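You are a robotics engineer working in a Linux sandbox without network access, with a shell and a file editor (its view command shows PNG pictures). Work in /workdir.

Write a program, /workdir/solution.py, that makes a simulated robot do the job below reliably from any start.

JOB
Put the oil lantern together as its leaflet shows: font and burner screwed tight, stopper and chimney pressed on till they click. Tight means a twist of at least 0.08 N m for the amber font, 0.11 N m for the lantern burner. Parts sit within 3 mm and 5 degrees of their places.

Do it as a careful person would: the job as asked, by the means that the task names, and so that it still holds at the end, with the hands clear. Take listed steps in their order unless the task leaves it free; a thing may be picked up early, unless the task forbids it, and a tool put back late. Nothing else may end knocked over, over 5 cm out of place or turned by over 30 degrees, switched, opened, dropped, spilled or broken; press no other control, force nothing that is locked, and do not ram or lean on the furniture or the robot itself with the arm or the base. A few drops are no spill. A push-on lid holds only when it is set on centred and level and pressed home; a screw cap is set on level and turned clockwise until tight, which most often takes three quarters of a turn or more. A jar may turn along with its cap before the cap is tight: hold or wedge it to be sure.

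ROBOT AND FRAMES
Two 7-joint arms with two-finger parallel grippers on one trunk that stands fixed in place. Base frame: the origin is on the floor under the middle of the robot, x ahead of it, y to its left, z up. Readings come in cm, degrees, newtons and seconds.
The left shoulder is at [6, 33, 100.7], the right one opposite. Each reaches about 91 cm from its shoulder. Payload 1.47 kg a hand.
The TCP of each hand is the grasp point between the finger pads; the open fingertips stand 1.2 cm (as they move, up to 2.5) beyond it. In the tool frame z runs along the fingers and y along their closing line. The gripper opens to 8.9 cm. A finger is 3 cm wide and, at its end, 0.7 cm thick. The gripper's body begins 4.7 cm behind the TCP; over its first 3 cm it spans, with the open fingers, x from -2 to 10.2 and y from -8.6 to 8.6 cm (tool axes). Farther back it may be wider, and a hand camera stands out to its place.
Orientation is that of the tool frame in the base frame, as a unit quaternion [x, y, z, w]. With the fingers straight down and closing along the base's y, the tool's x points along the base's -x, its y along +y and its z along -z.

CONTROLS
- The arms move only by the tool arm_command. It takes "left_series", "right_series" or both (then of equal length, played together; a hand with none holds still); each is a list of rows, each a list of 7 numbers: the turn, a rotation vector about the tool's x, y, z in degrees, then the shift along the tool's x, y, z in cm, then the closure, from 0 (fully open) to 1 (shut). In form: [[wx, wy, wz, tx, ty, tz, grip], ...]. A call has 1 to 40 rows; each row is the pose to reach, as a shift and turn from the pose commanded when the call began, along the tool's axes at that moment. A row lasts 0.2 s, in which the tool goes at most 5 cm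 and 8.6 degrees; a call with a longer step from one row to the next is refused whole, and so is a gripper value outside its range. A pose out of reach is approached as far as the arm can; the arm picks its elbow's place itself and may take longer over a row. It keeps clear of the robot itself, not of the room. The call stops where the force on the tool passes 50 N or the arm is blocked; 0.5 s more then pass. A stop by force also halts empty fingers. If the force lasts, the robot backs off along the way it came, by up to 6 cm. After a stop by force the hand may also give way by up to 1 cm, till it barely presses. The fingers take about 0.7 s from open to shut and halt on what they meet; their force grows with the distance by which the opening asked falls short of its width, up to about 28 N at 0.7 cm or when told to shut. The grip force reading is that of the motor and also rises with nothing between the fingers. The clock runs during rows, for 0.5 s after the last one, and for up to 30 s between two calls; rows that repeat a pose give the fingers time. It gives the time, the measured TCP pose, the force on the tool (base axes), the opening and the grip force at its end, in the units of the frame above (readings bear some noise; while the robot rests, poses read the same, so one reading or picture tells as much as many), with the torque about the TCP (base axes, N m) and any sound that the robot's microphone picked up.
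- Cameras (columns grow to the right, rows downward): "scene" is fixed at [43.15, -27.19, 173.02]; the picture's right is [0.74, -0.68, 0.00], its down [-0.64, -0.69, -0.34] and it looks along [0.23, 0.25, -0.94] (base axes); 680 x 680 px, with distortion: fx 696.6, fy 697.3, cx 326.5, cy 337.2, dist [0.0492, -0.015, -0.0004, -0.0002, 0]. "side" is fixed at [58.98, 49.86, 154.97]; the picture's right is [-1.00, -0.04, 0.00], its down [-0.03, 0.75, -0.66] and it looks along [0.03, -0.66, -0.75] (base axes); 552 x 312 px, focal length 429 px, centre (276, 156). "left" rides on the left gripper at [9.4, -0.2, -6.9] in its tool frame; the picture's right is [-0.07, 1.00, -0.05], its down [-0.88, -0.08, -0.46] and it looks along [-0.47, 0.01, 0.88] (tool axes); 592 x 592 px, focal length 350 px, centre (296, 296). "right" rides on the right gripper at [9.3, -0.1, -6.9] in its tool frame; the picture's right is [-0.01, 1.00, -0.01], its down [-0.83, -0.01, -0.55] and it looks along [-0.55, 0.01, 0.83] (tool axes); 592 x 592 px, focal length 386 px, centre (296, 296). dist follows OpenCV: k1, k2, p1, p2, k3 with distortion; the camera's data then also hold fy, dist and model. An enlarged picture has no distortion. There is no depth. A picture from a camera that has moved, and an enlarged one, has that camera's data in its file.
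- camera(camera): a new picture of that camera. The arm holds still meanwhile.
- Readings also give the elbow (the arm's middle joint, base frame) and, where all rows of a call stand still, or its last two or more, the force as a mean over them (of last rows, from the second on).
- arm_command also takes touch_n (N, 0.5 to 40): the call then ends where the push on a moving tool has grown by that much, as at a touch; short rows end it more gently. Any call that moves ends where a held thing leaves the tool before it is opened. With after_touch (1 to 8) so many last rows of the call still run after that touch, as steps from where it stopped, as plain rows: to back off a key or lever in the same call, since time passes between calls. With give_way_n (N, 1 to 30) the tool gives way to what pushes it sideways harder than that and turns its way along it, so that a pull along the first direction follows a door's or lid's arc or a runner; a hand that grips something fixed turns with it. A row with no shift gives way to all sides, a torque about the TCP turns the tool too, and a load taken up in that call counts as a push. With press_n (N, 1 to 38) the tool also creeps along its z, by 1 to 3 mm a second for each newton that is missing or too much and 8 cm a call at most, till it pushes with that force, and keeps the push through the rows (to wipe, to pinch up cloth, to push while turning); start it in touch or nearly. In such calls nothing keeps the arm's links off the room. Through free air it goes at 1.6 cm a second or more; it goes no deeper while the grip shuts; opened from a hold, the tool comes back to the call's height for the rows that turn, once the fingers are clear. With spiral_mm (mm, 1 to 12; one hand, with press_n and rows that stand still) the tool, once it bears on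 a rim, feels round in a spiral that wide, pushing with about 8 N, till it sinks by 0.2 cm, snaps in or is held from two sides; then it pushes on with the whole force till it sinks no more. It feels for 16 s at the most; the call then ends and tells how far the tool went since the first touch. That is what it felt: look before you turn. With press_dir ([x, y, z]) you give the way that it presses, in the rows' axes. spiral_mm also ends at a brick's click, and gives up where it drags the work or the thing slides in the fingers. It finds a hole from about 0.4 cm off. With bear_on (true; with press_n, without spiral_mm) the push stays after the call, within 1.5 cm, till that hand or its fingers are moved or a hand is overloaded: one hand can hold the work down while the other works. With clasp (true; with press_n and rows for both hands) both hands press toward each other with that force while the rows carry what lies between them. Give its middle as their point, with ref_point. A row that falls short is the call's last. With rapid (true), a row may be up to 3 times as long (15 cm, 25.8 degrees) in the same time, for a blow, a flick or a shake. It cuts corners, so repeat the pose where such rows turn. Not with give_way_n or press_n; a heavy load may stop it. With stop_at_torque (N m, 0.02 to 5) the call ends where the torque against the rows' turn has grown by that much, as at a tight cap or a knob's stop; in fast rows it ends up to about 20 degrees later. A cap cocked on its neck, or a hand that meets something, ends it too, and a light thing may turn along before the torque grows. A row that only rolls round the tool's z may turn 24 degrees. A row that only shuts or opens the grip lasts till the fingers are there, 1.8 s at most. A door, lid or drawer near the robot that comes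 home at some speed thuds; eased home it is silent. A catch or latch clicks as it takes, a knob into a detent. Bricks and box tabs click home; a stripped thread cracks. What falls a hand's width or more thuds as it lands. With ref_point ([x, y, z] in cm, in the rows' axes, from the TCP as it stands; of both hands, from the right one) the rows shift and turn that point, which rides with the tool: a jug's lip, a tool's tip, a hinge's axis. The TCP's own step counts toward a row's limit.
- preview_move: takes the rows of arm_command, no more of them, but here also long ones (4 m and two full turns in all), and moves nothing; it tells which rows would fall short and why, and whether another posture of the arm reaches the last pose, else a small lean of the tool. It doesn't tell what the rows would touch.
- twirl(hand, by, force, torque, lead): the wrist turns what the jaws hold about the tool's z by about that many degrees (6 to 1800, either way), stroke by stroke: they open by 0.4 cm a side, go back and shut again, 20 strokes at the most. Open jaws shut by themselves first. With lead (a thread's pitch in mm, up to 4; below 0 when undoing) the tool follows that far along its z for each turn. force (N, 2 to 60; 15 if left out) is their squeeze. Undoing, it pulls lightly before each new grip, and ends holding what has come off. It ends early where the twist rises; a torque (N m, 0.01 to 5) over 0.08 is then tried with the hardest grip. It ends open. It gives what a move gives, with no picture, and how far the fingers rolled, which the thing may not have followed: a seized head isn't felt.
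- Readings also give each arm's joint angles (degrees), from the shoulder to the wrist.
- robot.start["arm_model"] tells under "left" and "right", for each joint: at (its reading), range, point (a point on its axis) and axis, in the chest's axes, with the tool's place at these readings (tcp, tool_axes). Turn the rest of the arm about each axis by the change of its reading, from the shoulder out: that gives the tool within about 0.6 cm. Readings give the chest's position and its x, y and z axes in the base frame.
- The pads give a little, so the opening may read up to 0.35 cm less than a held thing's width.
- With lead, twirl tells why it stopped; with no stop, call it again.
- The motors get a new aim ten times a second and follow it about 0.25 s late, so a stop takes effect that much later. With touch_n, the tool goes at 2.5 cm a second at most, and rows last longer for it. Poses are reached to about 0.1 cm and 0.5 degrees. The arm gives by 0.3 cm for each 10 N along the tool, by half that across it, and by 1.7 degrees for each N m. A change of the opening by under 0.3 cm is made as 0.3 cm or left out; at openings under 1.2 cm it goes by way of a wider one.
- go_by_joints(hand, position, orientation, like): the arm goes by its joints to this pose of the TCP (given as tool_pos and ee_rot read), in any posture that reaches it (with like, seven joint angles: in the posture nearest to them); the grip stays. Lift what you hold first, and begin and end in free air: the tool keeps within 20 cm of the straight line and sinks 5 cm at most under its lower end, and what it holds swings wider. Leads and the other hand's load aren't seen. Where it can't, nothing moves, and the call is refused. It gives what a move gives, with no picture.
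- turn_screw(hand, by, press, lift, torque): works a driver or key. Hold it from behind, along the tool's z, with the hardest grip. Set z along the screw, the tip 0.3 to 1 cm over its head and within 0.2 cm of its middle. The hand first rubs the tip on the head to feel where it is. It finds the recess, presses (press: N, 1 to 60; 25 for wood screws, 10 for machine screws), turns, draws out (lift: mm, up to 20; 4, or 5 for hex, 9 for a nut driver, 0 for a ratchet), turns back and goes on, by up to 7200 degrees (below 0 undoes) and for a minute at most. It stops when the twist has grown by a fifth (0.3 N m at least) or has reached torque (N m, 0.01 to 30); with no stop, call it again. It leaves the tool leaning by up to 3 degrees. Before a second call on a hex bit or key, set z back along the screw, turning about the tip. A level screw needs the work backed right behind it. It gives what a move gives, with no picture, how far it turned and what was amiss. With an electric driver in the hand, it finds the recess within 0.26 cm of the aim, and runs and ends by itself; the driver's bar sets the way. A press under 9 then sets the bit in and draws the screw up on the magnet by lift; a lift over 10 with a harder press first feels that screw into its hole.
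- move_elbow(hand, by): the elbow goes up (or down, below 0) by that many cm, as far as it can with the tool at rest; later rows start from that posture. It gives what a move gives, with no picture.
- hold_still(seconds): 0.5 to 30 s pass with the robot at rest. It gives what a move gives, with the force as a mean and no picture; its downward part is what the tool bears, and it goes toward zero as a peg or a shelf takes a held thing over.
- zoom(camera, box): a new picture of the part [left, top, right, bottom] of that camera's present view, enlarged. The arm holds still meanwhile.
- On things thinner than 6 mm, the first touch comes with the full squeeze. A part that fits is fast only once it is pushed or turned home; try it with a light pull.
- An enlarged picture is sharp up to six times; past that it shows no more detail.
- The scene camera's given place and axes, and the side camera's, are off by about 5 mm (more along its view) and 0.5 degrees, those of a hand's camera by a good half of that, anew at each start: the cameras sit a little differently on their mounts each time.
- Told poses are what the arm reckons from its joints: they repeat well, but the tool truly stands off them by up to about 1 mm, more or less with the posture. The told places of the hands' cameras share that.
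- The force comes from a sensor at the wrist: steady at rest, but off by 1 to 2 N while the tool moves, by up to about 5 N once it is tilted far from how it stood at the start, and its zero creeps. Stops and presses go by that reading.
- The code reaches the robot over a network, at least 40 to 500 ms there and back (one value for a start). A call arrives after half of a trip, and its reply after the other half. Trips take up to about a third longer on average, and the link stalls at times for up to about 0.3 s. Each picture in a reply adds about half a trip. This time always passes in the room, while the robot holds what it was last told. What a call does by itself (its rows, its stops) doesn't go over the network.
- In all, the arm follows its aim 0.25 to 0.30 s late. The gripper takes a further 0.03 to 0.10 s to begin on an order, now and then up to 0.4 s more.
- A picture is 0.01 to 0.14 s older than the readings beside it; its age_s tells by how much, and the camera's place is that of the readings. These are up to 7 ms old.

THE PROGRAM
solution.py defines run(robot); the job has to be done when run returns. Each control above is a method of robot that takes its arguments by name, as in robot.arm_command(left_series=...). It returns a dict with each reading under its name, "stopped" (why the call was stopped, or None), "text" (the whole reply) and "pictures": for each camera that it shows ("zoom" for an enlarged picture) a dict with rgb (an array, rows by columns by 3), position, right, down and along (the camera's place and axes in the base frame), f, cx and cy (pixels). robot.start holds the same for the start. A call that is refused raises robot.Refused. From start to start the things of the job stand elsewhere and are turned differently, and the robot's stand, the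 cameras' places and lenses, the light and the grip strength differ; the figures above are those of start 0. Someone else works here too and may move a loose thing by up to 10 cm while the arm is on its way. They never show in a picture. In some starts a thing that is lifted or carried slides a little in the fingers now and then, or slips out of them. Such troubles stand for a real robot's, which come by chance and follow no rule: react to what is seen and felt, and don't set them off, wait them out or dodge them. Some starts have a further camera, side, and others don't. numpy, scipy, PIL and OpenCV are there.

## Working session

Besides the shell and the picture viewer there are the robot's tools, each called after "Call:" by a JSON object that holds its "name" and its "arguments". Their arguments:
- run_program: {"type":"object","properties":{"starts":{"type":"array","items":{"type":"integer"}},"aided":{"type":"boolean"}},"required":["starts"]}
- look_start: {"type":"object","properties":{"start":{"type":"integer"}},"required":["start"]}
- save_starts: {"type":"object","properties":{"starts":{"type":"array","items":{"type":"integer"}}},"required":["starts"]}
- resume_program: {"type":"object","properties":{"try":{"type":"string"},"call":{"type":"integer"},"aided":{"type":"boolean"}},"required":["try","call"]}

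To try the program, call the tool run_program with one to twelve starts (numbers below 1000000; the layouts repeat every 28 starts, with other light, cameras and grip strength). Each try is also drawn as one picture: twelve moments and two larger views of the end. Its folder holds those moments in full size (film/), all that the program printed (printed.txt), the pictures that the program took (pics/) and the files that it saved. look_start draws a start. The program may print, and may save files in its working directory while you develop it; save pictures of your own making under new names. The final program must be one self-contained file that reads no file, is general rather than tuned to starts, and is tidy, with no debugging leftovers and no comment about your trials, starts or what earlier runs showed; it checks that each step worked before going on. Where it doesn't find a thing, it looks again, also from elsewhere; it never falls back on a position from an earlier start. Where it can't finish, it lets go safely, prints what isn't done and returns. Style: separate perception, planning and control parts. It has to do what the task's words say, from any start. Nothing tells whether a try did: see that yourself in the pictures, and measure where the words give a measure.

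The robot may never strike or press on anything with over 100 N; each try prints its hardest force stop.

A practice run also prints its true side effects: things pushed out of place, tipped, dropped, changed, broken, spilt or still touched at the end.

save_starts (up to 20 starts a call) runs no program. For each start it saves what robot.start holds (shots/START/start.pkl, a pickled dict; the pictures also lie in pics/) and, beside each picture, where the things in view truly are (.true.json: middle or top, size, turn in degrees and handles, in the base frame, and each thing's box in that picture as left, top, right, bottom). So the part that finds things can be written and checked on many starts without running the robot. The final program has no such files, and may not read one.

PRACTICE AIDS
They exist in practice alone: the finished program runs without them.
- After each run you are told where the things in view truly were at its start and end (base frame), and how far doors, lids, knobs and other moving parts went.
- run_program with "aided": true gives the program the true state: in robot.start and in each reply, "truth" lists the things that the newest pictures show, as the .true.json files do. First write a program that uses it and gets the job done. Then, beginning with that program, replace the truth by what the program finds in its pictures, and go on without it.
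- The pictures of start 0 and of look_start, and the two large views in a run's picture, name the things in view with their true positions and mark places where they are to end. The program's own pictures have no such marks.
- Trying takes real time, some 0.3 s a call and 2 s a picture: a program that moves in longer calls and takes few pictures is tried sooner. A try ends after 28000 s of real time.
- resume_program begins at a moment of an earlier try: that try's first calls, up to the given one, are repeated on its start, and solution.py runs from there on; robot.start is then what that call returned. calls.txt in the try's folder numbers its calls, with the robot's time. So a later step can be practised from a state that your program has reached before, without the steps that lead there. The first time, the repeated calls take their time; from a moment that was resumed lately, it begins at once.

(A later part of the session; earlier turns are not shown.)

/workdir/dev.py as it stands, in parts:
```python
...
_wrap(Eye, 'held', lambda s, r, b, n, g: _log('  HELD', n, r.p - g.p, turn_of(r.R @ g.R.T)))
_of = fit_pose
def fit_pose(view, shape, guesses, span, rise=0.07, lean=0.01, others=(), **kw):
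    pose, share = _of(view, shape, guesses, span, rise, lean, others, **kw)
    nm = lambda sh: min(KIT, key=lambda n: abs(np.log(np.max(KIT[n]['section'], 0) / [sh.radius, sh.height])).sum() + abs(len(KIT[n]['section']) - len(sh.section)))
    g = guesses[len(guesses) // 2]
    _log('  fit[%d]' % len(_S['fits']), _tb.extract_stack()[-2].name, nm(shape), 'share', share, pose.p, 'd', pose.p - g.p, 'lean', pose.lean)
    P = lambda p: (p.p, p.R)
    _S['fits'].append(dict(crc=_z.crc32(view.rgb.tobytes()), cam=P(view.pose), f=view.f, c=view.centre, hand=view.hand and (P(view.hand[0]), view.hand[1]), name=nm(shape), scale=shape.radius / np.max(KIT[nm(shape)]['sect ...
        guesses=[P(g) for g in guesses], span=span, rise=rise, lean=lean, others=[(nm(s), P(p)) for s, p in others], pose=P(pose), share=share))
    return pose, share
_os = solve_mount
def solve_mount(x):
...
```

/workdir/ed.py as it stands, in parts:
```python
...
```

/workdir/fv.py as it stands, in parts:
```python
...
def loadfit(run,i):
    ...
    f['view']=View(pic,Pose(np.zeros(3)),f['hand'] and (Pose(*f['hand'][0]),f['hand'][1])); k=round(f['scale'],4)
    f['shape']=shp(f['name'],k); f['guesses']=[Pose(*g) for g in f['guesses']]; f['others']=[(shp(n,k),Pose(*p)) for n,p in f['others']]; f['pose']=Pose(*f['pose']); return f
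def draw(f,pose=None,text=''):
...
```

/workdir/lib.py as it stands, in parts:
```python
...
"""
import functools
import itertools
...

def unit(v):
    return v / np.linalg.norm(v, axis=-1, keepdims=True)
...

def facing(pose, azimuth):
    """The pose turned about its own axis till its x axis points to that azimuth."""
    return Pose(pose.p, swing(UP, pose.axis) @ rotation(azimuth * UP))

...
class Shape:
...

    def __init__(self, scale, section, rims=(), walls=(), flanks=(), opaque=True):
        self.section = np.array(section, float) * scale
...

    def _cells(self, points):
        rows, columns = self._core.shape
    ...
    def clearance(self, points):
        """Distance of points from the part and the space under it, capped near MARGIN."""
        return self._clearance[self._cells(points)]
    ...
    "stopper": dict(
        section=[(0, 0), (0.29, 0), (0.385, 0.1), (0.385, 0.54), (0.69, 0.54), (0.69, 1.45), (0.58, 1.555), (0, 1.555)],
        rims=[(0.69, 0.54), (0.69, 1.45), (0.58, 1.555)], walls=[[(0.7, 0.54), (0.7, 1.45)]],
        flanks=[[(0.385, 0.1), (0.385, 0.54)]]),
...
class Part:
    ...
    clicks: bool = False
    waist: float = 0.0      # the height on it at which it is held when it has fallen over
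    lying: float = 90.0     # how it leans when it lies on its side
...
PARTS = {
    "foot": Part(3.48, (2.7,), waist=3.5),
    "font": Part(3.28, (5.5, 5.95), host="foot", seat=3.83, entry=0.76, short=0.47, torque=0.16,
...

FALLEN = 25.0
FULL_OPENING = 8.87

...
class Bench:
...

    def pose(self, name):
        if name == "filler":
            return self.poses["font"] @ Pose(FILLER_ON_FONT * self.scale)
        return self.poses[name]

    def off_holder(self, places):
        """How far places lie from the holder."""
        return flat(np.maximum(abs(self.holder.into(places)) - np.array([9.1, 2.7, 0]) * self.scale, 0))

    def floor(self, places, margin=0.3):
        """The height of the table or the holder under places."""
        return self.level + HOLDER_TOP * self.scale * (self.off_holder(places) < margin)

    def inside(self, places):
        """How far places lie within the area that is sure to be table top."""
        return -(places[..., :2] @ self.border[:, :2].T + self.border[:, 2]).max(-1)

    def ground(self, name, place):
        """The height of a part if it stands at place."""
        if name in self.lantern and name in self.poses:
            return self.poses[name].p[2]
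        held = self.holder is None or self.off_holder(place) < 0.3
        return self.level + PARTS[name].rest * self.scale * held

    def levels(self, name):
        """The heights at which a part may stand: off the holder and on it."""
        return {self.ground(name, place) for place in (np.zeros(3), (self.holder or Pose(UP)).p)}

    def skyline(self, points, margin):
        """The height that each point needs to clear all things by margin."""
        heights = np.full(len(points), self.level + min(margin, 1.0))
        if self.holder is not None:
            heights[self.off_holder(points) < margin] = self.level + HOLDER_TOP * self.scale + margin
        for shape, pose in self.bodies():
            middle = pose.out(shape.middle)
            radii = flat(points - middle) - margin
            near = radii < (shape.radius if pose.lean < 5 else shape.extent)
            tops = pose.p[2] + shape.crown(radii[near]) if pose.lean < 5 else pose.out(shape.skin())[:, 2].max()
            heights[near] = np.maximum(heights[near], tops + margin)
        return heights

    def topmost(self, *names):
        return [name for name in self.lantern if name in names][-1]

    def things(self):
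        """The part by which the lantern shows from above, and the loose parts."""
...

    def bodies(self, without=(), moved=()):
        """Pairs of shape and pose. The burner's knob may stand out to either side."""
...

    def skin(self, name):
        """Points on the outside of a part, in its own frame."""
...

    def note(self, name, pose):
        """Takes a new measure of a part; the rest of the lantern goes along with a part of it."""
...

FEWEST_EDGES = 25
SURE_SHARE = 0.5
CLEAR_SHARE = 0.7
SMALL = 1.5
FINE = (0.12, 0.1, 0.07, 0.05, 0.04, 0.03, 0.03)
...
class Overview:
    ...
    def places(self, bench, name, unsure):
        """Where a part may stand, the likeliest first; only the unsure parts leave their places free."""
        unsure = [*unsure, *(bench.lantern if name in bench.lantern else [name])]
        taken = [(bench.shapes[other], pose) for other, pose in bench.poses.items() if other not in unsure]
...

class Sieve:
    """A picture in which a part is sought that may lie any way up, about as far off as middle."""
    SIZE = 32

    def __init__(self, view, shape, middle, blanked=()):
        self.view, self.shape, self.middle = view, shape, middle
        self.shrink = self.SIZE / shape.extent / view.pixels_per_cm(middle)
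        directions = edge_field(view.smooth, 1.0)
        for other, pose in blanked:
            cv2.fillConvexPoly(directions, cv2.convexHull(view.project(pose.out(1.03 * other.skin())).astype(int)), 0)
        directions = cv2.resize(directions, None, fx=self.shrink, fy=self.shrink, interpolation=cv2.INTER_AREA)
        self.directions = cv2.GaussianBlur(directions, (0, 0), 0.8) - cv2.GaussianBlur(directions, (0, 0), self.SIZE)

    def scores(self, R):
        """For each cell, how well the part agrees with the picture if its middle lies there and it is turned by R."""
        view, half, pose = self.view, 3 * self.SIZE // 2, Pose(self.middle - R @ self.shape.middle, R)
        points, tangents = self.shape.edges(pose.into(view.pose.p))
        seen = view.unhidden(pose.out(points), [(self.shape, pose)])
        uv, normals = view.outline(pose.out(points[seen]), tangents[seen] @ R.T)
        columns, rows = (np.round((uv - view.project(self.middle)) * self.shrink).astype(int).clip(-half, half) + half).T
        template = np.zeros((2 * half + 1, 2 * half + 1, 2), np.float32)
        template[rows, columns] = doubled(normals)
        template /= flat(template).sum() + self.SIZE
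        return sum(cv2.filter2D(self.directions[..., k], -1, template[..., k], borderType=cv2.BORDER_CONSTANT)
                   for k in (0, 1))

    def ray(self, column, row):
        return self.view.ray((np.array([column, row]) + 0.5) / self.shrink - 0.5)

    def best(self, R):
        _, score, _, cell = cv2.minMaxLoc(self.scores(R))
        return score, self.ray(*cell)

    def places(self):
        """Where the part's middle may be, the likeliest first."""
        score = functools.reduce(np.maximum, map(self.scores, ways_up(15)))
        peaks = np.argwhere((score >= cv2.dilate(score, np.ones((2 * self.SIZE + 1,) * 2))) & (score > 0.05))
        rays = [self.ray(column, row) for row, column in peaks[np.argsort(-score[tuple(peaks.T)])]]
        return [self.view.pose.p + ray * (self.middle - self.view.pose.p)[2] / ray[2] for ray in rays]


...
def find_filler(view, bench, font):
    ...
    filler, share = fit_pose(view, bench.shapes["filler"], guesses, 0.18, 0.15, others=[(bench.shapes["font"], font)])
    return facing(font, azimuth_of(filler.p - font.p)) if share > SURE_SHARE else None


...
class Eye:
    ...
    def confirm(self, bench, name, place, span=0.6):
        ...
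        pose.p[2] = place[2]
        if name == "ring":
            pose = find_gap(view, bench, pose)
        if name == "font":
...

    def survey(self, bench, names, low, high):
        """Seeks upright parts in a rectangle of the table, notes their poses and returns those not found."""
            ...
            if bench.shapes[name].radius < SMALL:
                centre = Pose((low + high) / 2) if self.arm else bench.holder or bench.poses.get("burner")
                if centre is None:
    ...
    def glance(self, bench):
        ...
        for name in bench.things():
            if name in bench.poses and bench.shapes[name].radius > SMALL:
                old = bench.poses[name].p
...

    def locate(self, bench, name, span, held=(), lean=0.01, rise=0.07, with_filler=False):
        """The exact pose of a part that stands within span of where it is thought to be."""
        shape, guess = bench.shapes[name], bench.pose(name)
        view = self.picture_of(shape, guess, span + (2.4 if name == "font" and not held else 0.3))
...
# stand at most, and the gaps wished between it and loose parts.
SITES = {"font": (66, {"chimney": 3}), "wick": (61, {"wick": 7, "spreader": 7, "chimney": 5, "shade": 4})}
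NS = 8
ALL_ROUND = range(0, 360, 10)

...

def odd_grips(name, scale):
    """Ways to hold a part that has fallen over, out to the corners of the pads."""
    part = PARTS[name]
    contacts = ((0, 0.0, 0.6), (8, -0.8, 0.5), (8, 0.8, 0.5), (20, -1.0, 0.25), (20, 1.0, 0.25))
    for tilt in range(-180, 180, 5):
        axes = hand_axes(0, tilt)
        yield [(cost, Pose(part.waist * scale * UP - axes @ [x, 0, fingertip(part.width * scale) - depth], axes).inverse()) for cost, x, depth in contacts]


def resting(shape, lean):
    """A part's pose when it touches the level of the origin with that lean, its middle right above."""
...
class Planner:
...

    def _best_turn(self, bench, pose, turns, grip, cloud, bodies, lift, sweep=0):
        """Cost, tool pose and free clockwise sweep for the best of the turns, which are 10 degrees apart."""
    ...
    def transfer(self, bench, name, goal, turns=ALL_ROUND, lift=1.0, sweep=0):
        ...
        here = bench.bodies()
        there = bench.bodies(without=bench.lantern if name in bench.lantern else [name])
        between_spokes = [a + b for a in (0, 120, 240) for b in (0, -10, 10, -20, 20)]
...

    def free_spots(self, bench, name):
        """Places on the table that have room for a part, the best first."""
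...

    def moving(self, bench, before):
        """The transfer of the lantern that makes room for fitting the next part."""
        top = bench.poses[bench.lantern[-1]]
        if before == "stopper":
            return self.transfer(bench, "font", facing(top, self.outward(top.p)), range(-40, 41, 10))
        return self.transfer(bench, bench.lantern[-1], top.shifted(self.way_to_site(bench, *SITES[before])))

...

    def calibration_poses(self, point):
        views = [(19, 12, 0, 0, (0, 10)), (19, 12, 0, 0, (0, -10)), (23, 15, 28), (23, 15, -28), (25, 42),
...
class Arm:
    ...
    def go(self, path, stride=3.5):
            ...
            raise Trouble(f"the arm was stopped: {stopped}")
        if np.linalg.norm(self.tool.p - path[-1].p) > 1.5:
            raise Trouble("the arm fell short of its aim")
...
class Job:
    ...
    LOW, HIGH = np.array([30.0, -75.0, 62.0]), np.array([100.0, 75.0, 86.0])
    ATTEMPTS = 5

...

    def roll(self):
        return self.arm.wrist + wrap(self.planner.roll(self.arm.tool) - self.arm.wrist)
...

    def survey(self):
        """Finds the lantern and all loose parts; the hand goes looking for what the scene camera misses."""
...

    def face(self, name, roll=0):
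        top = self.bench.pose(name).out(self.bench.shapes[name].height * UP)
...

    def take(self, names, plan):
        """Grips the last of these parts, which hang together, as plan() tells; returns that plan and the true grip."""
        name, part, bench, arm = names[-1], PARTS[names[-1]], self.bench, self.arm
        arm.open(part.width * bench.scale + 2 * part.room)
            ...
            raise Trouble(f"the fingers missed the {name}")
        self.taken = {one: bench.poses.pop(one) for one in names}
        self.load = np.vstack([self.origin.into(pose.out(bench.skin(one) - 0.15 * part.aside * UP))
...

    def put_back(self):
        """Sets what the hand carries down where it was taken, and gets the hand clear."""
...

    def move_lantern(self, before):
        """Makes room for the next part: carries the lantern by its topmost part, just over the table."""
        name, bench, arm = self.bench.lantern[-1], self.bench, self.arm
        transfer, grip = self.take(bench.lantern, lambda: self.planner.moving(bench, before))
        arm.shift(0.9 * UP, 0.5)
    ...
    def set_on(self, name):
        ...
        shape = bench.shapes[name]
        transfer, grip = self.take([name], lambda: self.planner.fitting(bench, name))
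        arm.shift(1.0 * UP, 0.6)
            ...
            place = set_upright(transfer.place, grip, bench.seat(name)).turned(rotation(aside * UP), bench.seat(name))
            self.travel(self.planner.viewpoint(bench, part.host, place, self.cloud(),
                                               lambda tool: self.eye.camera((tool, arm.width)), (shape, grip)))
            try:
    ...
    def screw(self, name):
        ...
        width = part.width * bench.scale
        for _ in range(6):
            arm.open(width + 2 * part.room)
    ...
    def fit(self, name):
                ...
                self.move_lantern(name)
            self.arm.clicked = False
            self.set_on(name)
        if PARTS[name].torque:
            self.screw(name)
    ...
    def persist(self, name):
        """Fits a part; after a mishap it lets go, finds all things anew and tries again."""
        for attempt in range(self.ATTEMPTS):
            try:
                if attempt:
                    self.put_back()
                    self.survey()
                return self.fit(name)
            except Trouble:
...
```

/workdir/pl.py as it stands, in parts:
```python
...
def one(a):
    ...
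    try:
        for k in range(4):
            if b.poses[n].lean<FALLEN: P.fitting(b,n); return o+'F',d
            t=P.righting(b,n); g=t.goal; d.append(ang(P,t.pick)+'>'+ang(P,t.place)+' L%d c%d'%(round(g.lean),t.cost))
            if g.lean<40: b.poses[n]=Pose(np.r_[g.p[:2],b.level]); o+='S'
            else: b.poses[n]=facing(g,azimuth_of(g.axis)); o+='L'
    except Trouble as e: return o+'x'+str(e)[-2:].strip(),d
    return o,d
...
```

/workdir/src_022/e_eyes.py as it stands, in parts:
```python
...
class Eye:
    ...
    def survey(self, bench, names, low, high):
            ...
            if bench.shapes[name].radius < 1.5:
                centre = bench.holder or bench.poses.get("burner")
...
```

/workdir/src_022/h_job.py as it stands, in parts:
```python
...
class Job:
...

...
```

View /workdir/v/a.png

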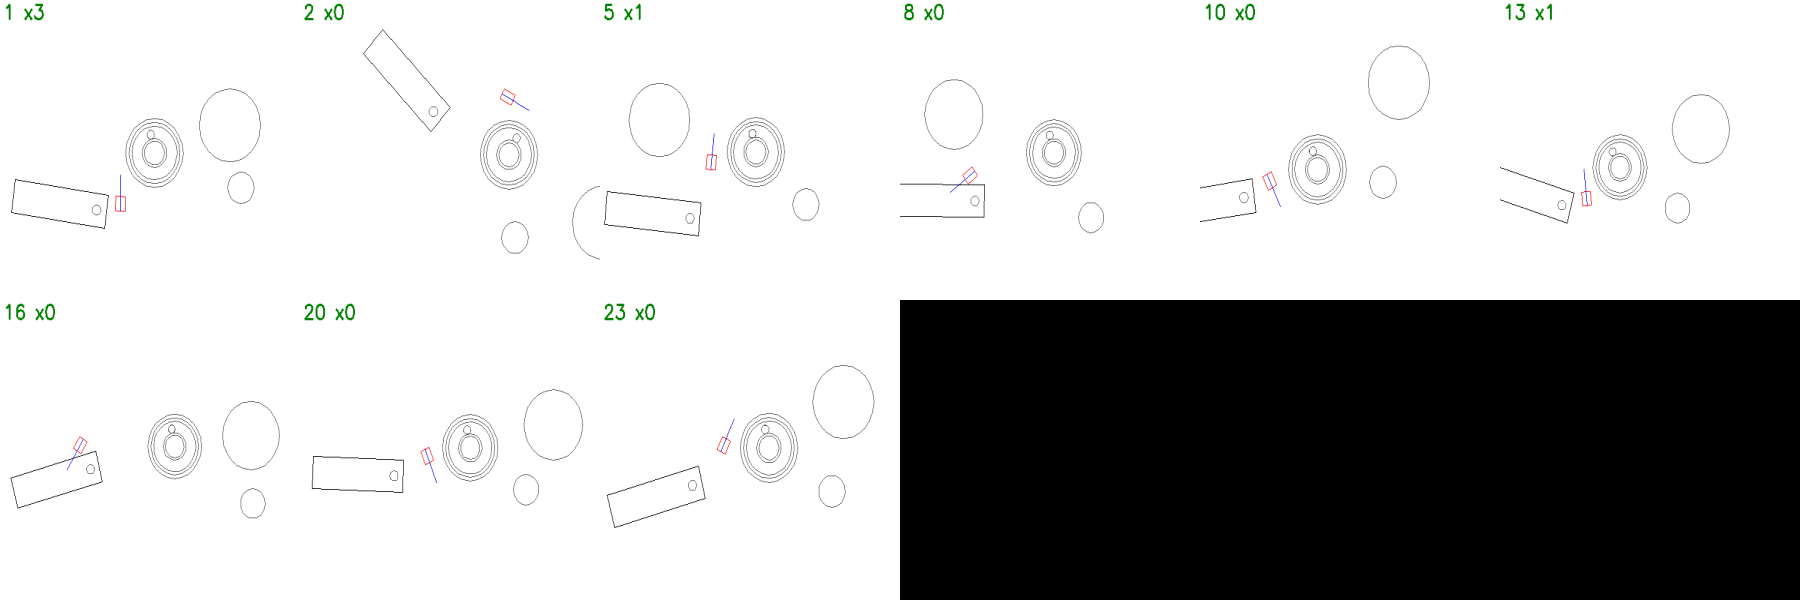

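```bash
cd /workdir && python3 - <<'E'
from ed import *
sub('a','''def unit(v):''','''class Gone(Exception):
    """A part is nowhere to be found."""


def unit(v):''')
sub('a','''def facing(pose, azimuth):
    """The pose turned about its own axis till its x axis points to that azimuth."""
''','''def facing(pose, azimuth):
    """The pose turned about its own axis till its x axis, once it stood upright, would point to that azimuth."""
''')
# ---- models
between('b','    def __init__(self, scale, section','    def _cells','''    def __init__(self, scale, section, rims=(), walls=(), flanks=(), opaque=True, upright=True):
        self.section = np.array(section, float) * scale
        self.rims = np.array(rims, float) * scale
        self.walls = [np.array(wall, float) * scale for wall in walls]
        self.opaque = opaque
        self.radius, self.height = self.section.max(0)
        self.middle = self.height / 2 * UP
        self.extent = np.hypot(*(self.section - [0, self.height / 2]).T).max()
        cells = np.array([self.height + 2 * self.MARGIN, self.radius + self.MARGIN]) / self.CELL
        solid = np.zeros(cells.astype(int), np.uint8)
        cv2.fillPoly(solid, [np.round((self.section + [0, self.MARGIN]) / self.CELL).astype(np.int32)], 1)
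        self._core = cv2.distanceTransform(solid, cv2.DIST_L2, 5) > 2
        if upright:
            solid = np.maximum.accumulate(solid[::-1])[::-1]
            all_rims = sorted({*rims, *(flank[end] for flank in flanks for end in (0, -1))})
            self.fallen = Shape(scale, section, all_rims, [*walls, *flanks], opaque=opaque, upright=False)
        self._crown = np.maximum.accumulate(solid.sum(0)[::-1])[::-1] * self.CELL - self.MARGIN
        self._clearance = cv2.distanceTransform(1 - solid, cv2.DIST_L2, 5) * self.CELL

''')
sub('b','"""Distance of points from the part and the space under it, capped near MARGIN."""','"""Distance of points from the part and, if it stands, the space under it; capped near MARGIN."""')
sub('b','section=[(0, 0), (0.29, 0), (0.385, 0.1), (0.385, 0.54), (0.69, 0.54), (0.69, 1.45), (0.58, 1.555), (0, 1.555)],','section=[(0, 0), (0.29, 0), (0.385, 0.1), (0.385, 0.54), (0.69, 0.54), (0.69, 1.45), (0.58, 1.555),\n                 (0, 1.555)],')
sub('b','''    waist: float = 0.0      # the height on it at which it is held when it has fallen over''','''    waists: tuple = ()      # heights on it at which it may be held when it has fallen over''')
sub('b','Part(3.48, (2.7,), waist=3.5)','Part(3.48, (2.7,))')
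for a,c in (('6.3','(6.3,)'),('1.2','(1.2, 0.8)'),('3.25','(3.25,)'),('1.7','(1.7, 0.6)'),('2.4','(2.4,)'),('10.0','(10.0, 12.0)'),('7.7','(7.7,), lying=124')): sub('b','waist='+a,'waists='+c)
between('b','    def pose(self, name)','    def levels(','''    def pose(self, name):
        if name == "filler":
            return self.poses["font"] @ Pose(FILLER_ON_FONT * self.scale)
        return self.poses[name]

    def shape(self, name):
        return self.shapes[name].fallen if self.has_fallen(name) else self.shapes[name]

    def has_fallen(self, name):
        return self.pose(name).lean > 25

    def supposing(self, name, pose):
        """The bench as it would be with a part in that pose."""
        bench = copy.copy(self)
        bench.poses = {**self.poses, name: pose}
        return bench

    def off_holder(self, places):
        """How far places lie from the holder, which may be anywhere till it is found."""
        if self.holder is None:
            return np.zeros(np.shape(places)[:-1])
        return flat(np.maximum(abs(self.holder.into(places)) - np.array([9.1, 2.7, 0]) * self.scale, 0))

    def floor(self, places, margin=0.3):
        """The height of the table or the holder under places."""
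        return self.level + HOLDER_TOP * self.scale * (self.off_holder(places) < margin)

    def inside(self, places):
        """How far places lie within the area that is sure to be table top."""
        return -(places[..., :2] @ self.border[:, :2].T + self.border[:, 2]).max(-1)

    def ground(self, name, place):
        """The height of a part if it stands at place."""
        if name in self.lantern and name in self.poses:
            return self.poses[name].p[2]
        return self.level + PARTS[name].rest * self.scale * (self.off_holder(place) < 0.3)

''')
between('b','    def skyline(','    def topmost','''    def skyline(self, points, margin):
        """The height that each point needs to clear all things by margin."""
        heights = self.floor(points, margin) + np.where(self.off_holder(points) < margin, margin, min(margin, 1.0))
        for shape, pose in self.bodies():
            radii = flat(points - pose.out(shape.middle)) - margin
            near = radii < (shape.radius if pose.lean < 5 else shape.extent)
            tops = pose.p[2] + shape.crown(radii[near]) if pose.lean < 5 else pose.out(shape.skin())[:, 2].max()
            heights[near] = np.maximum(heights[near], tops + margin)
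        return heights

''')
between('b','    def bodies(self','    def skin(self, name','''    def along_with(self, name):
        return self.lantern if name in self.lantern else [name]

    def bodies(self, without=()):
        """Pairs of shape and pose. The burner's knob may stand out to either side."""
        names = [name for name in self.poses if name not in without]
        bodies = [(self.shape(name), self.pose(name)) for name in names + ["filler"] * ("font" in names)]
        if "ring" in names:
            bodies.append((self.shapes["hub"], self.poses["ring"]))
        if "burner" in names and "burner" not in self.lantern and self.holder is not None:
            aside = (self.poses["burner"] if self.has_fallen("burner") else self.holder).R[:, 1]
            bodies += [(self.shapes["knob"], self.poses["burner"].shifted(side * aside)) for side in (-1, 1)]
        return bodies

''')
sub('b','''    def note(self, name, pose):''','''    def may_lie(self, name, pose):
        """Whether a part in that pose would rest on something without being sunk into it."""
        skin, others = pose.out(self.skin(name)), self.bodies(without=[name])
        gap = np.min([skin[:, 2] - self.floor(skin), *(shape.clearance(at.into(skin)) for shape, at in others)])
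        sunk = any(shape.contains(at.into(skin + 0.3 * UP)).mean() > 0.25 for shape, at in others)
        return name in self.lantern or (gap < 0.4 and skin[:, 2].min() > self.level - 0.4 and not sunk)

    def is_set_on(self, name, pose):
        off = pose.p - self.seat(name)
        return flat(off) < 0.4 and off[2] < 0.8 * PARTS[name].entry * self.scale and pose.lean < 6

    def note(self, name, pose):''')
sub('b','FALLEN = 25.0\n','')
sub('a','import functools','import copy\nimport functools')
# ---- perception
sub('c','FEWEST_EDGES = 25\n','FEWEST_EDGES = 25\nGLASS_SHARE = 0.26\nLIKELY_SHARE = 0.35\n')
sub('d','unsure = [*unsure, *(bench.lantern if name in bench.lantern else [name])]','unsure = [*unsure, *bench.along_with(name)]')
between('d','class Sieve:',None,'''class Sieve:
    """A picture in which a part is sought that may lie any way up, about as far off as middle."""
    SIZE = 32

    def __init__(self, view, shape, middle, blanked=()):
        self.view, self.shape, self.middle = view, shape, middle
        self.shrink = self.SIZE / shape.extent / view.pixels_per_cm(middle)
        blank = np.zeros(view.rgb.shape[:2], np.uint8)
        for other, pose in blanked:
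            skin = view.project(pose.out(other.skin())).astype(np.int32).reshape(len(other.section), -1, 2)
            for k in range(skin.shape[1]):
                cv2.fillConvexPoly(blank, cv2.convexHull(np.vstack([skin[:, k - 1], skin[:, k]])), 1)
        directions = edge_field(view.smooth, 1.0) * (1 - cv2.dilate(blank, np.ones((7, 7))))[..., None]
        directions = cv2.resize(directions, None, fx=self.shrink, fy=self.shrink, interpolation=cv2.INTER_AREA)
        self.directions = cv2.GaussianBlur(directions, (0, 0), 0.8) - cv2.GaussianBlur(directions, (0, 0), self.SIZE)

    def scores(self, R):
        """For each cell, how well the part agrees with the picture if its middle lies there and it is turned by R."""
        view, half, pose = self.view, 3 * self.SIZE // 2, Pose(self.middle - R @ self.shape.middle, R)
        points, tangents = self.shape.edges(pose.into(view.pose.p))
        seen = view.unhidden(pose.out(points), [(self.shape, pose)])
        uv, normals = view.outline(pose.out(points[seen]), tangents[seen] @ R.T)
        cells = np.round((uv - view.project(self.middle)) * self.shrink).astype(int).clip(-half, half) + half
        template = np.zeros((2 * half + 1, 2 * half + 1, 2), np.float32)
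        template[cells[:, 1], cells[:, 0]] = doubled(normals)
        template /= flat(template).sum() + self.SIZE
        return sum(cv2.filter2D(self.directions[..., k], -1, template[..., k], borderType=cv2.BORDER_CONSTANT)
                   for k in (0, 1))

    def ray(self, column, row):
        return self.view.ray((np.array([column, row]) + 0.5) / self.shrink - 0.5)

    def best(self, R):
        _, score, _, cell = cv2.minMaxLoc(self.scores(R))
        return score, self.ray(*cell)

    def places(self):
        """Where the part's middle may be, the likeliest first."""
        score = functools.reduce(np.maximum, map(self.scores, ways_up(15)))
        peaks = np.argwhere((score >= cv2.dilate(score, np.ones((2 * self.SIZE + 1,) * 2))) & (score > 0.05))
        rays = [self.ray(column, row) for row, column in peaks[np.argsort(-score[tuple(peaks.T)])]]
        return [self.view.pose.p + ray * (self.middle - self.view.pose.p)[2] / ray[2] for ray in rays]


def crossing(eyes, rays, near):
    """Where rays from the eyes meet, or a single one passes near a point, and by how much they miss."""
    planes = [np.eye(3) - np.outer(ray, ray) for ray in rays] + [0.01 * np.eye(3)]
    offsets = [plane @ point for plane, point in zip(planes, [*eyes, near])]
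    point, miss = np.linalg.lstsq(np.vstack(planes), np.hstack(offsets), rcond=None)[:2]
    return point, np.sqrt(miss[0])


def any_pose(views, shape, near, others):
    """The pose of a part that lies any way up with its middle near a point, and the share of its edges that show."""
    def settled(guess):
        rough, _ = refine_pose(views, shape, guess, 0.7, 12.0, others, shape.extent * np.linspace(0.1, 0.04, 4))
        return refine_pose(views, shape, rough, 0.7, 8.0, others)
    sieves, guesses = [Sieve(view, shape, near) for view in views], []
    for R in ways_up(10):
        scores, rays = zip(*(sieve.best(R) for sieve in sieves))
        middle, miss = crossing([view.pose.p for view in views], rays, near)
        guesses.append((Pose(middle - R @ shape.middle, R), np.mean(scores) / (1 + (5 * miss / shape.extent) ** 2)))
    pose, share = best_of(settled(guess) for guess, _ in sorted(guesses, key=lambda guess: -guess[1])[:12])
    nudged = [pose.turned(rotation(4 * pose.R @ heading(a)), pose.out(shape.middle)) for a in range(0, 360, 45)]
    return best_of([(pose, share), *(refine_pose(views, shape, start, 0.7, 3.0, others) for start in nudged)])
''')
sub('e','''    return facing(font, azimuth_of(filler.p - font.p)) if share > SURE_SHARE else None
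''','''    return facing(font, azimuth_of(facing(font, 0).into(filler.p))) if share > SURE_SHARE else None


def find_any_way_up(views, bench, name, near):
    """The pose of a part from several views of a point near its middle, or None."""
    shape = bench.shapes[name]
    others = bench.bodies(without=bench.along_with(name))
    pose, share = any_pose(views, shape.fallen, near, others)
    if name == "wick" and pose.axis @ (views[0].hand[0].axis + views[-1].hand[0].axis) > 0:
        pose = pose.turned(rotation(180 * pose.R[:, 0]), pose.out(shape.middle))
    if pose.lean < 5:
        standing, standing_share = refine_pose(views, shape, pose.turned(swing(pose.axis, UP), pose.out(2 * shape.middle)), 0.5, 0.01, others)
        if standing_share > share - 0.1:
            pose, share = standing, standing_share
    if share < (SURE_SHARE if shape.opaque else GLASS_SHARE) or not bench.may_lie(name, pose):
        return None
    return with_turn(views[0], bench, name, facing(pose, azimuth_of(pose.axis)))


def with_turn(view, bench, name, pose):
    """The pose with its x axis where it belongs, for the parts that aren't round."""
    if name == "ring":
        return find_gap(view, bench, pose)
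    return (name == "font" and find_filler(view, bench, pose)) or pose
''')
between('e','''        if name == "ring":
            pose = find_gap(view, bench, pose)''','    def survey(','''        return with_turn(view, bench, name, pose), share

''')
sub('e','centre = Pose((low + high) / 2) if self.arm else bench.holder or','centre = bench.holder or')
sub('e','if name in bench.poses and bench.shapes[name].radius > SMALL:','if name in bench.poses and bench.shapes[name].radius > SMALL and not bench.has_fallen(name):')
sub('e','    def locate(self','''    def leads(self, bench, name, place):
        """Points round a place at which a part may lie, any way up; the likeliest first."""
        shape, others = bench.shapes[name].fallen, bench.bodies(without=bench.along_with(name))
        middle = np.r_[place[:2], bench.ground(name, place) + min(shape.radius, shape.height / 2)]
        points = Sieve(self.close_up(middle[None], 12 + shape.extent), shape, middle, others).places()[:5]
        fits = [any_pose([self.close_up(point[None], 1.3 * shape.extent + 0.3)], shape, point, others)
                for point in points]
        return [pose.out(shape.middle) for pose, share in sorted(fits, key=lambda fit: -fit[1]) if share > LIKELY_SHARE]

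    def locate(self''')
sub('e','shape, guess = bench.shapes[name], bench.pose(name)','shape, guess = bench.shape(name), bench.pose(name)')
sub('e','"""The exact pose of a part that stands within span','"""The exact pose of a part that is within span')
# ---- planning
between('f','def odd_grips(','def resting(','''def odd_grips(name, scale):
    """Ways to hold a part that has fallen over, out to the corners of the pads."""
    part = PARTS[name]
    contacts = ((0, 0.0, 0.6), (8, -0.8, 0.5), (8, 0.8, 0.5), (20, -1.0, 0.25), (20, 1.0, 0.25))
    for waist, tilt, (cost, x, depth) in itertools.product(part.waists, range(-180, 180, 5), contacts):
        axes, contact = hand_axes(0, tilt), [x, 0, fingertip(part.width * scale) - depth]
        yield cost, Pose(waist * scale * UP - axes @ contact, axes).inverse()


''')
between('f','    def free_spots(self','    def moving(self','')
sub('f','NS = 8\n','')
sub('f','_best_turn','best_turn',0)
sub('f','bench.bodies(without=bench.lantern if name in bench.lantern else [name])','bench.bodies(without=bench.along_with(name))')
between('f','SITES = {','ALL_ROUND = ','''SITES = {"font": (66, {"chimney": 3}),
         **dict.fromkeys(["wick", "spreader"], (61, {"wick": 7, "spreader": 7, "chimney": 5, "shade": 4}))}
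''')
sub('f','''        top = bench.poses[bench.lantern[-1]]
''','''        name = bench.handle()
        top = bench.poses[name]
''')
sub('f','self.transfer(bench, "font", facing(top','self.transfer(bench, name, facing(top')
sub('f','self.transfer(bench, bench.lantern[-1], top.shifted','self.transfer(bench, name, top.shifted')
sub('b','''    def things(self):''','''    def handle(self):
        """The part by which the lantern is carried."""
        return self.topmost("foot", "font", "burner")

    def things(self):''')
open('src/f_plan.py','a').write('''

class Righting:
    """Plans the next move that gets a fallen part back on its feet."""

    def __init__(self, planner, bench, name):
        self.planner, self.bench, self.name = planner, bench, name
        self.part, self.shape = PARTS[name], bench.shapes[name]
        self.cloud = hand_cloud(self.part.width * bench.scale + 2 * self.part.room)
        self.others = bench.bodies(without=[name])
        self.spots = list(self.free_spots())

    def free_spots(self):
        """Places on the table that have room for the part, the best first."""
        bench, ticks = self.bench, np.arange(-50.0, 51)
        now = np.r_[bench.poses[self.name].out(self.shape.middle)[:2], bench.level]
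        places = now + np.stack(np.meshgrid(ticks, ticks, 0.0), -1).reshape(-1, 3)
        gaps = [flat(places - pose.p) - shape.radius for shape, pose in self.others]
        room = np.min([*gaps, bench.off_holder(places), bench.inside(places) + 1], axis=0) - self.shape.radius
        too_far = np.maximum(flat(places - self.planner.shoulder) - 64, 0)
        merit = np.where(room > 0.8, np.minimum(room, 4) - 0.05 * flat(places - now) - 0.3 * too_far, -np.inf)
        while np.isfinite(merit.max()):
            spot = places[merit.argmax()]
            merit[flat(places - spot) < 3] = -np.inf
            yield spot

    def picks(self, lying, turns):
        """Cost, grip and tool pose of each way to take the part if it lies so."""
        bodies = self.bench.supposing(self.name, lying).bodies()
        ways = [(cost, grip, *self.planner.best_turn(self.bench, lying, turns, grip, self.cloud, bodies, 2.5))
                for cost, grip in odd_grips(self.name, self.bench.scale)]
        return [(cost + taking, grip, tool) for cost, grip, taking, tool, _ in ways if np.isfinite(taking)]

    def transfers(self, picks, spot, lean, turns, cost=0.0):
        """The transfers that set the part down on a spot with that lean."""
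        pose = resting(self.shape, lean)
        for taking, grip, pick in picks:
            cloud = np.vstack([self.cloud, grip.out(self.shape.skin() + 0.4 * pose.R[2])])
            setting, place, _ = self.planner.best_turn(self.bench, Pose(spot), turns, grip @ pose.inverse(), cloud,
                                                       self.others, 2.5)
            if np.isfinite(setting):
                yield Transfer(cost + taking + setting, place @ grip, pick, place, 0)

    def standing(self, picks):
        for spot in self.spots[:8]:
            found = [transfer for k in (-1, -0.5, 0, 0.5, 1)
                     for transfer in self.transfers(picks, spot, k * self.part.steady, ALL_ROUND[::2], 12 * abs(k))]
            if found:
                return found
        return []

    def laying(self, picks, spot, azimuth):
        return [*self.transfers(picks, spot, self.part.lying, [azimuth]),
                *self.transfers(picks, spot, -self.part.lying, [azimuth + 180])]

    def options(self):
        """Transfers that stand the part up; else that lay it where this can be done, or at least in the open."""
        picks = self.picks(self.bench.poses[self.name], range(0, 360, 5))
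        yield self.standing(picks)
        for aside, spot in itertools.product((0, -15, 15, -30, 30), self.spots):
            azimuth = self.planner.outward(spot) + 180 + aside
            found = self.laying(picks, spot, azimuth)
            laid = Pose(spot, rotation(azimuth * UP)) @ resting(self.shape, self.part.lying)
            if found and self.standing(self.picks(laid, [180])):
                yield found
        for aside, spot in itertools.product((0, -80, 80, 180), self.spots[:8]):
            yield self.laying(picks, spot, self.planner.outward(spot) + 180 + aside)

    def plan(self):
        for found in filter(None, self.options()):
            return min(found, key=lambda transfer: transfer.cost)
        raise Trouble(f"there is no way to stand the {self.name} up")
''')
# ---- control
sub('g','if np.linalg.norm(self.tool.p - path[-1].p) > 1.5:','if np.linalg.norm(self.tool.p - path[-1].p) > 1.5 or np.linalg.norm(turn_of(self.tool.R.T @ path[-1].R)) > 12:')
# ---- job
sub('h','ATTEMPTS = 5','ATTEMPTS = 6')
between('h','    def survey(self):','    def face(self','''    def survey(self, doubtful=()):
        """Finds the lantern and all loose parts; the hand seeks the doubtful ones and what the scene camera misses."""
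        bench, hand = self.bench, self.arm.tool.p
        near = {name: (bench.poses[name].p + hand) / 2 for name in doubtful}
        self.park()
        missing = self.scene.survey(bench, bench.things(), self.LOW, self.HIGH)
        top = bench.things()[0]
        if doubtful and top not in missing:
            self.face(top)
            with suppress(Lost):
                bench.note(top, self.look(top))
        for name in dict.fromkeys([*doubtful, *missing]):
            if name in bench.things():
                self.search(name, near.get(name, bench.poses.get(name, bench.poses["ring"]).p))

    def leads(self, name, near):
        """Points at which a part may lie: where it was seen last, its seat, and what shows all over the table."""
        bench, middle = self.bench, self.bench.shapes[name].middle
        if name in bench.poses:
            yield bench.poses[name].out(middle)
        if name == self.to_do[0] and "foot" in bench.poses:
            yield bench.seat(name) + middle
        for place in [near * [1, 1, 0] + bench.level * UP, *lookouts(bench.level, near)]:
            self.park()
            yield from self.scene.leads(bench, name, place)
            pose = self.planner.aloft(bench, self.planner.looking_at(place, 25), self.cloud())
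            if self.planner.slack(pose) > 0.5:
                self.cross_to(pose)
                yield from self.eye.leads(bench, name, place)

    def search(self, name, near):
        """Finds a part that may lie any way up, looking at each lead from two sides."""
        bench, shape = self.bench, self.bench.shapes[name]
        self.arm.open(6.0)
        for point in self.leads(name, near):
            views = []
            for vantage in self.planner.vantages(bench, name, point, self.cloud(), self.camera_at):
                self.cross_to(vantage)
                views.append(self.eye.close_up(point[None], 1.3 * shape.extent + 1.2))
            pose = len(views) > 1 and find_any_way_up(views, bench, name, point)
            if pose and name == self.to_do[0] and name not in bench.lantern and bench.is_set_on(name, pose):
                return bench.note_set_on(name, pose)
            if pose:
                return bench.note(name, pose)
        raise Gone(f"the {name} is nowhere to be found")

''')
sub('h','''    def roll(self):''','''    def camera_at(self, tool):
        return self.eye.camera((tool, self.arm.width))

    def roll(self):''')
sub('h','''place, self.cloud(),
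                                               lambda tool: self.eye.camera((tool, arm.width)), (shape, grip)))''','''place, self.cloud(), self.camera_at, (shape, grip)))''')
sub('f','''    def calibration_poses(self''','''    def vantages(self, bench, name, point, cloud, camera_at):
        """The two poses from which the hand's camera sees most of a part that has its middle at a point."""
        shape, others = bench.shapes[name], bench.bodies(without=bench.along_with(name))
        poses = [self.aloft(bench, self.looking_at(point, 16, tilt, bank), cloud)
                 for tilt in (12, 40) for bank in (25, -25, 0)]

        def hidden(pose):
            return round(4 * (~camera_at(pose).unhidden(point + shape.skin() - shape.middle, others)).mean())
        return sorted((pose for pose in poses if self.slack(pose) > 0.5), key=hidden)[:2]

    def calibration_poses(self''')
between('h','    def put_back(self):','    def move_lantern(','''    def set_down(self, pose):
        self.travel(pose.shifted(1.2 * UP))
        self.arm.settle(pose.shifted(1.2 * UP))
        self.arm.lower(1.3, 0.1, touch=2.0)

    def put_back(self):
        """Sets what the hand carries down where it was taken, and gets the hand clear."""
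        if self.arm.holding and self.taken:
            with suppress(Slipped):
                self.set_down(self.origin)
        self.bench.poses.update(self.taken)
        self.let_go(0.5 * (self.arm.closure == 1))

    def stand_up(self, name):
        """Gets a part that has fallen over back on its feet, in as many moves as that takes."""
        bench, arm = self.bench, self.arm
        for _ in range(self.ATTEMPTS):
            transfer, grip = self.take([name], lambda: Righting(self.planner, bench, name).plan())
            arm.shift(1.0 * UP, 0.6)
            self.set_down(transfer.place)
            bench.poses[name] = arm.tool @ grip
            self.let_go(PARTS[name].room)
            self.search(name, transfer.goal.p)
            if not bench.has_fallen(name):
                return
        raise Trouble(f"the {name} does not stay upright")

''')
sub('h','''    def take(self, names, plan):
        """Grips the last of these parts, which hang together, as plan() tells; returns that plan and the true grip."""
        name, part, bench, arm = names[-1], PARTS[names[-1]], self.bench, self.arm''','''    def take(self, name, plan):
        """Grips a part as plan() tells; returns that plan and the true grip."""
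        part, bench, arm = PARTS[name], self.bench, self.arm''')
sub('h','for one in names}','for one in bench.along_with(name)}')
sub('h','self.take([name],','self.take(name,',0)
sub('h','self.take(bench.lantern,','self.take(name,')
sub('h','name, bench, arm = self.bench.lantern[-1], self.bench, self.arm','name, bench, arm = self.bench.handle(), self.bench, self.arm')
sub('h','carries the lantern by its topmost part, just over the table','carries the lantern just over the table')
sub('h','''            self.arm.clicked = False
            self.set_on(name)''','''            if bench.has_fallen(name):
                self.stand_up(name)
            self.arm.clicked = False
            self.set_on(name)''')
sub('h','''        for attempt in range(self.ATTEMPTS):
            try:''','''        self.arm.clicked = False
        for attempt in range(self.ATTEMPTS):
            try:''')
sub('h','''                    self.survey()
                return self.fit''','''                    self.survey([name])
                return self.fit''')
# dev
sub('dev.py',"_of = fit_pose","""def _ang(P, t):
    a, s, u = t.axis @ rotation(P.outward(t.p) * UP); return '%d/%d/%d' % (np.degrees(np.arctan2(a, -u)), np.degrees(np.arcsin(s)), P.roll(t))
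_wrap(Righting, 'plan', lambda s, r: _log('  RIGHT', s.name, 'cost', r.cost, _ang(s.planner, r.pick), _ang(s.planner, r.place), 'goal', r.goal.p, 'lean', r.goal.lean, 'grip', (r.place.inverse() @ r.goal).p))
_oa = any_pose
def any_pose(views, shape, near, others):
    pose, share = _oa(views, shape, near, others)
    _log('  ANY%d fit[%d]' % (len(views), len(_S['fits'])), _nm(shape), 'share', share, pose.out(shape.middle), 'near', near, 'lean', pose.lean, 'az', azimuth_of(pose.axis))
    for v in views: _keep(v, shape, [Pose(near)], 0, 0, 0, others, pose, share, 'any')
    return pose, share
_nm = lambda sh: min(KIT, key=lambda n: abs(np.log(np.max(KIT[n]['section'], 0) / [sh.radius, sh.height])).sum() + abs(len(KIT[n]['section']) - len(sh.section)))
def _keep(view, shape, guesses, span, rise, lean, others, pose, share, by):
    P = lambda p: (p.p.copy(), p.R)
    _S['fits'].append(dict(crc=_z.crc32(view.rgb.tobytes()), cam=P(view.pose), f=view.f, c=view.centre, hand=view.hand and (P(view.hand[0]), view.hand[1]), name=_nm(shape), fallen=not hasattr(shape, 'fallen'), scale=shape.radius / np.max(KIT[_nm(shape)]['section'], 0)[0], by=by,
        guesses=[P(g) for g in guesses], span=span, rise=rise, lean=lean, others=[(_nm(s), P(p)) for s, p in others], pose=P(pose), share=share))
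_of = fit_pose""")
between('dev.py',"    nm = lambda sh:","_os = solve_mount","""    g = guesses[len(guesses) // 2]
    _log('  fit[%d]' % len(_S['fits']), _tb.extract_stack()[-2].name, _nm(shape), 'share', share, pose.p, 'd', pose.p - g.p, 'lean', pose.lean)
    _keep(view, shape, guesses, span, rise, lean, others, pose, share, _tb.extract_stack()[-2].name)
    return pose, share
""")
sub('fv.py',"f['shape']=shp(f['name'],k);","f['shape']=shp(f['name'],k).fallen if f.get('fallen') else shp(f['name'],k);")
open('e_inj.py','w').write('''

# ---- development: lets parts go on the way, to practise the recovery
_ot = Job.travel
def _travel(job, *poses, **kw):
    st = [f.name for f in _tb.extract_stack() if f.name != 'w']; n = job.to_do and job.to_do[0]; arm = job.arm
    if 'rng' not in _S: _S['rng'] = np.random.default_rng(int(arm.chest.p[2] * 1000) + int(abs(arm.robot.start['right_tool_pos'][0]) * 100) + SEED); _S['inj'] = dict(INJ)
    rng = _S['rng']
    if st[-2] != 'set_on' or rng.uniform() > _S['inj'].pop(n, 0): return _ot(job, *poses, **kw)
    path = job.planner.route(job.bench, arm.tool, job.roll(), poses[0], job.cloud(), 1.4, True); f = rng.uniform(*SPAN)
    L = np.cumsum([0] + [np.linalg.norm(p.p - q.p) for p, q in zip(path, path[1:])]); k = max(2, int(np.searchsorted(L, f * L[-1] - 1e-6)) + 1)
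    arm.go(path[:k], 2.2); w = arm.width; arm.holding = 0; arm.closure = max(0, 1 - (w + 1.0) / FULL_OPENING)
    t0 = arm.tool; d = path[min(k + 4, len(path) - 1)].p - t0.p; d *= min(1, 6 / (np.linalg.norm(d) + 1e-6))
    arm._play([t0.shifted(d * j / 3) for j in (1, 2, 3)], t0); _log('!! INJECT', n, f); raise Slipped('injected')
Job.travel = _travel
''')
sub('build','else cat lib.py dev.py > solution.py; fi','else cat lib.py dev.py > solution.py; fi\nif [ "$1" = inj ]; then cat e_inj.py >> solution.py; echo "$2" >> solution.py; fi')
sub('pl.py','b.poses[n].lean<FALLEN','not b.has_fallen(n)'); sub('pl.py','P.righting(b,n)','Righting(P,b,n).plan()'); sub('pl.py',"o+'x'+str(e)[-2:].strip()","o+'x'")
sub('pl.py',"""    try:
""","""    try:
        if n in SITES and P.must_move(b,n):
            t=P.moving(b,n); sh=t.goal.p-b.poses[b.handle()].p; b.poses.update({k:b.poses[k].shifted(sh) for k in b.lantern}); o+='m'
""")
E
./build && timeout 570 python3 pl.py stopper:180 spreader:81 wick:90 burner:65 chimney:97 shade:124
```

```text
stopper:180 x LLLS x x x x x x x x x x x x x x x x x x x x x x x x x x 91s
spreader:81 SF mLSF SF LSF x LSF mx SF x LSF x mSF x mLSF LLSF mSF mLSF LSF LSF mSF mLSF SF mLSF SF x SF SF LSF 87s
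wick:90 SF LSF mSF mSF LSF mSF SF LSF x SF x SF LSF mLSF SF SF LSF mLSF SF SF mLSF SF SF mSF LSF SF LSF SF 65s
burner:65 SF SF SF SF SF SF SF SF SF x SF SF SF SF SF SF SF SF SF SF SF x LSF LSF LSF SF SF SF 35s
chimney:97 x SF LSF LSF SF SF SF SF SF SF LLSF SF LSF SF SF SF SF SF LSF SF SF SF LSF SF SF LSF LLSF SF 79s
```

```bash
cd /workdir && python3 - <<'E'
from ed import *
between('f','    def laying(self','    def options(self','''    def laying(self, picks, spot, azimuth):
        """The transfers that lay the part with its top to that azimuth; from its head it is just tipped over."""
        lean = max(self.part.lying, (self.part.lying + self.bench.poses[self.name].lean) / 2 - 15)
        return [*self.transfers(picks, spot, lean, [azimuth]), *self.transfers(picks, spot, -lean, [azimuth + 180])]

''')
sub('b',', waists=(7.7,), lying=124','')
sub('pl.py','range(4)','range(6)')
sub('pl.py',"else: b.poses[n]=facing(g,azimuth_of(g.axis));","else: b.poses[n]=Pose(np.r_[g.out(b.shapes[n].middle)[:2],b.level],rotation(azimuth_of(g.axis)*UP))@resting(b.shapes[n],PARTS[n].lying);")
E
./build && timeout 570 python3 pl.py stopper:180:v; ./build inj "SEED=0; SPAN=(.15,.7); INJ=dict(stopper=.6,burner=1,wick=1,spreader=1)"
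```

```text
stopper:180:v x LSF LSF x LLLSF LSF LLLSF LLSF x LSF LSF LSF LLLSF x LLSF LLSF LSF LSF LSF LSF LSF LSF LLLSF LSF LLLSF LLLSF LLSF LSF 245s
     | 49/9/12>-10/0/0 L120 c37, 59/0/0>-12/-15/52 L10 c45 | 59/-1/-1>0/0/0 L120 c55, 59/0/0>-15/-12/39 L10 c60 |  | 0/0/-93>60/0/0 L120 c82, 0/0/0>0/0/99 L90 c5, 3/-19/-79>19/0/0 L90 c27, 59/0/0>14/-13/135 L10 c54 | 42/-17/-24>-15/0/0 L120 c45, 64/0/0>-19/-1/4 L5 c26 | -9/-1/11>50/0/0 L120 c20, 0/0/0>0/0/99 L90 c5, 1/-9/-79>9/0/0 L90 c13, 59/0/0>13/-15/130 L10 c40 | 54/0/1>-5/0/0 L120 c20, 0/0/0>0/0/0 L90 c0, 59/0/0>-12/-15/53 L10 c64 |  | 54/0/0>-4/-1/14 L120 c23, 59/13/15>7/-18/112 L10 c69
```

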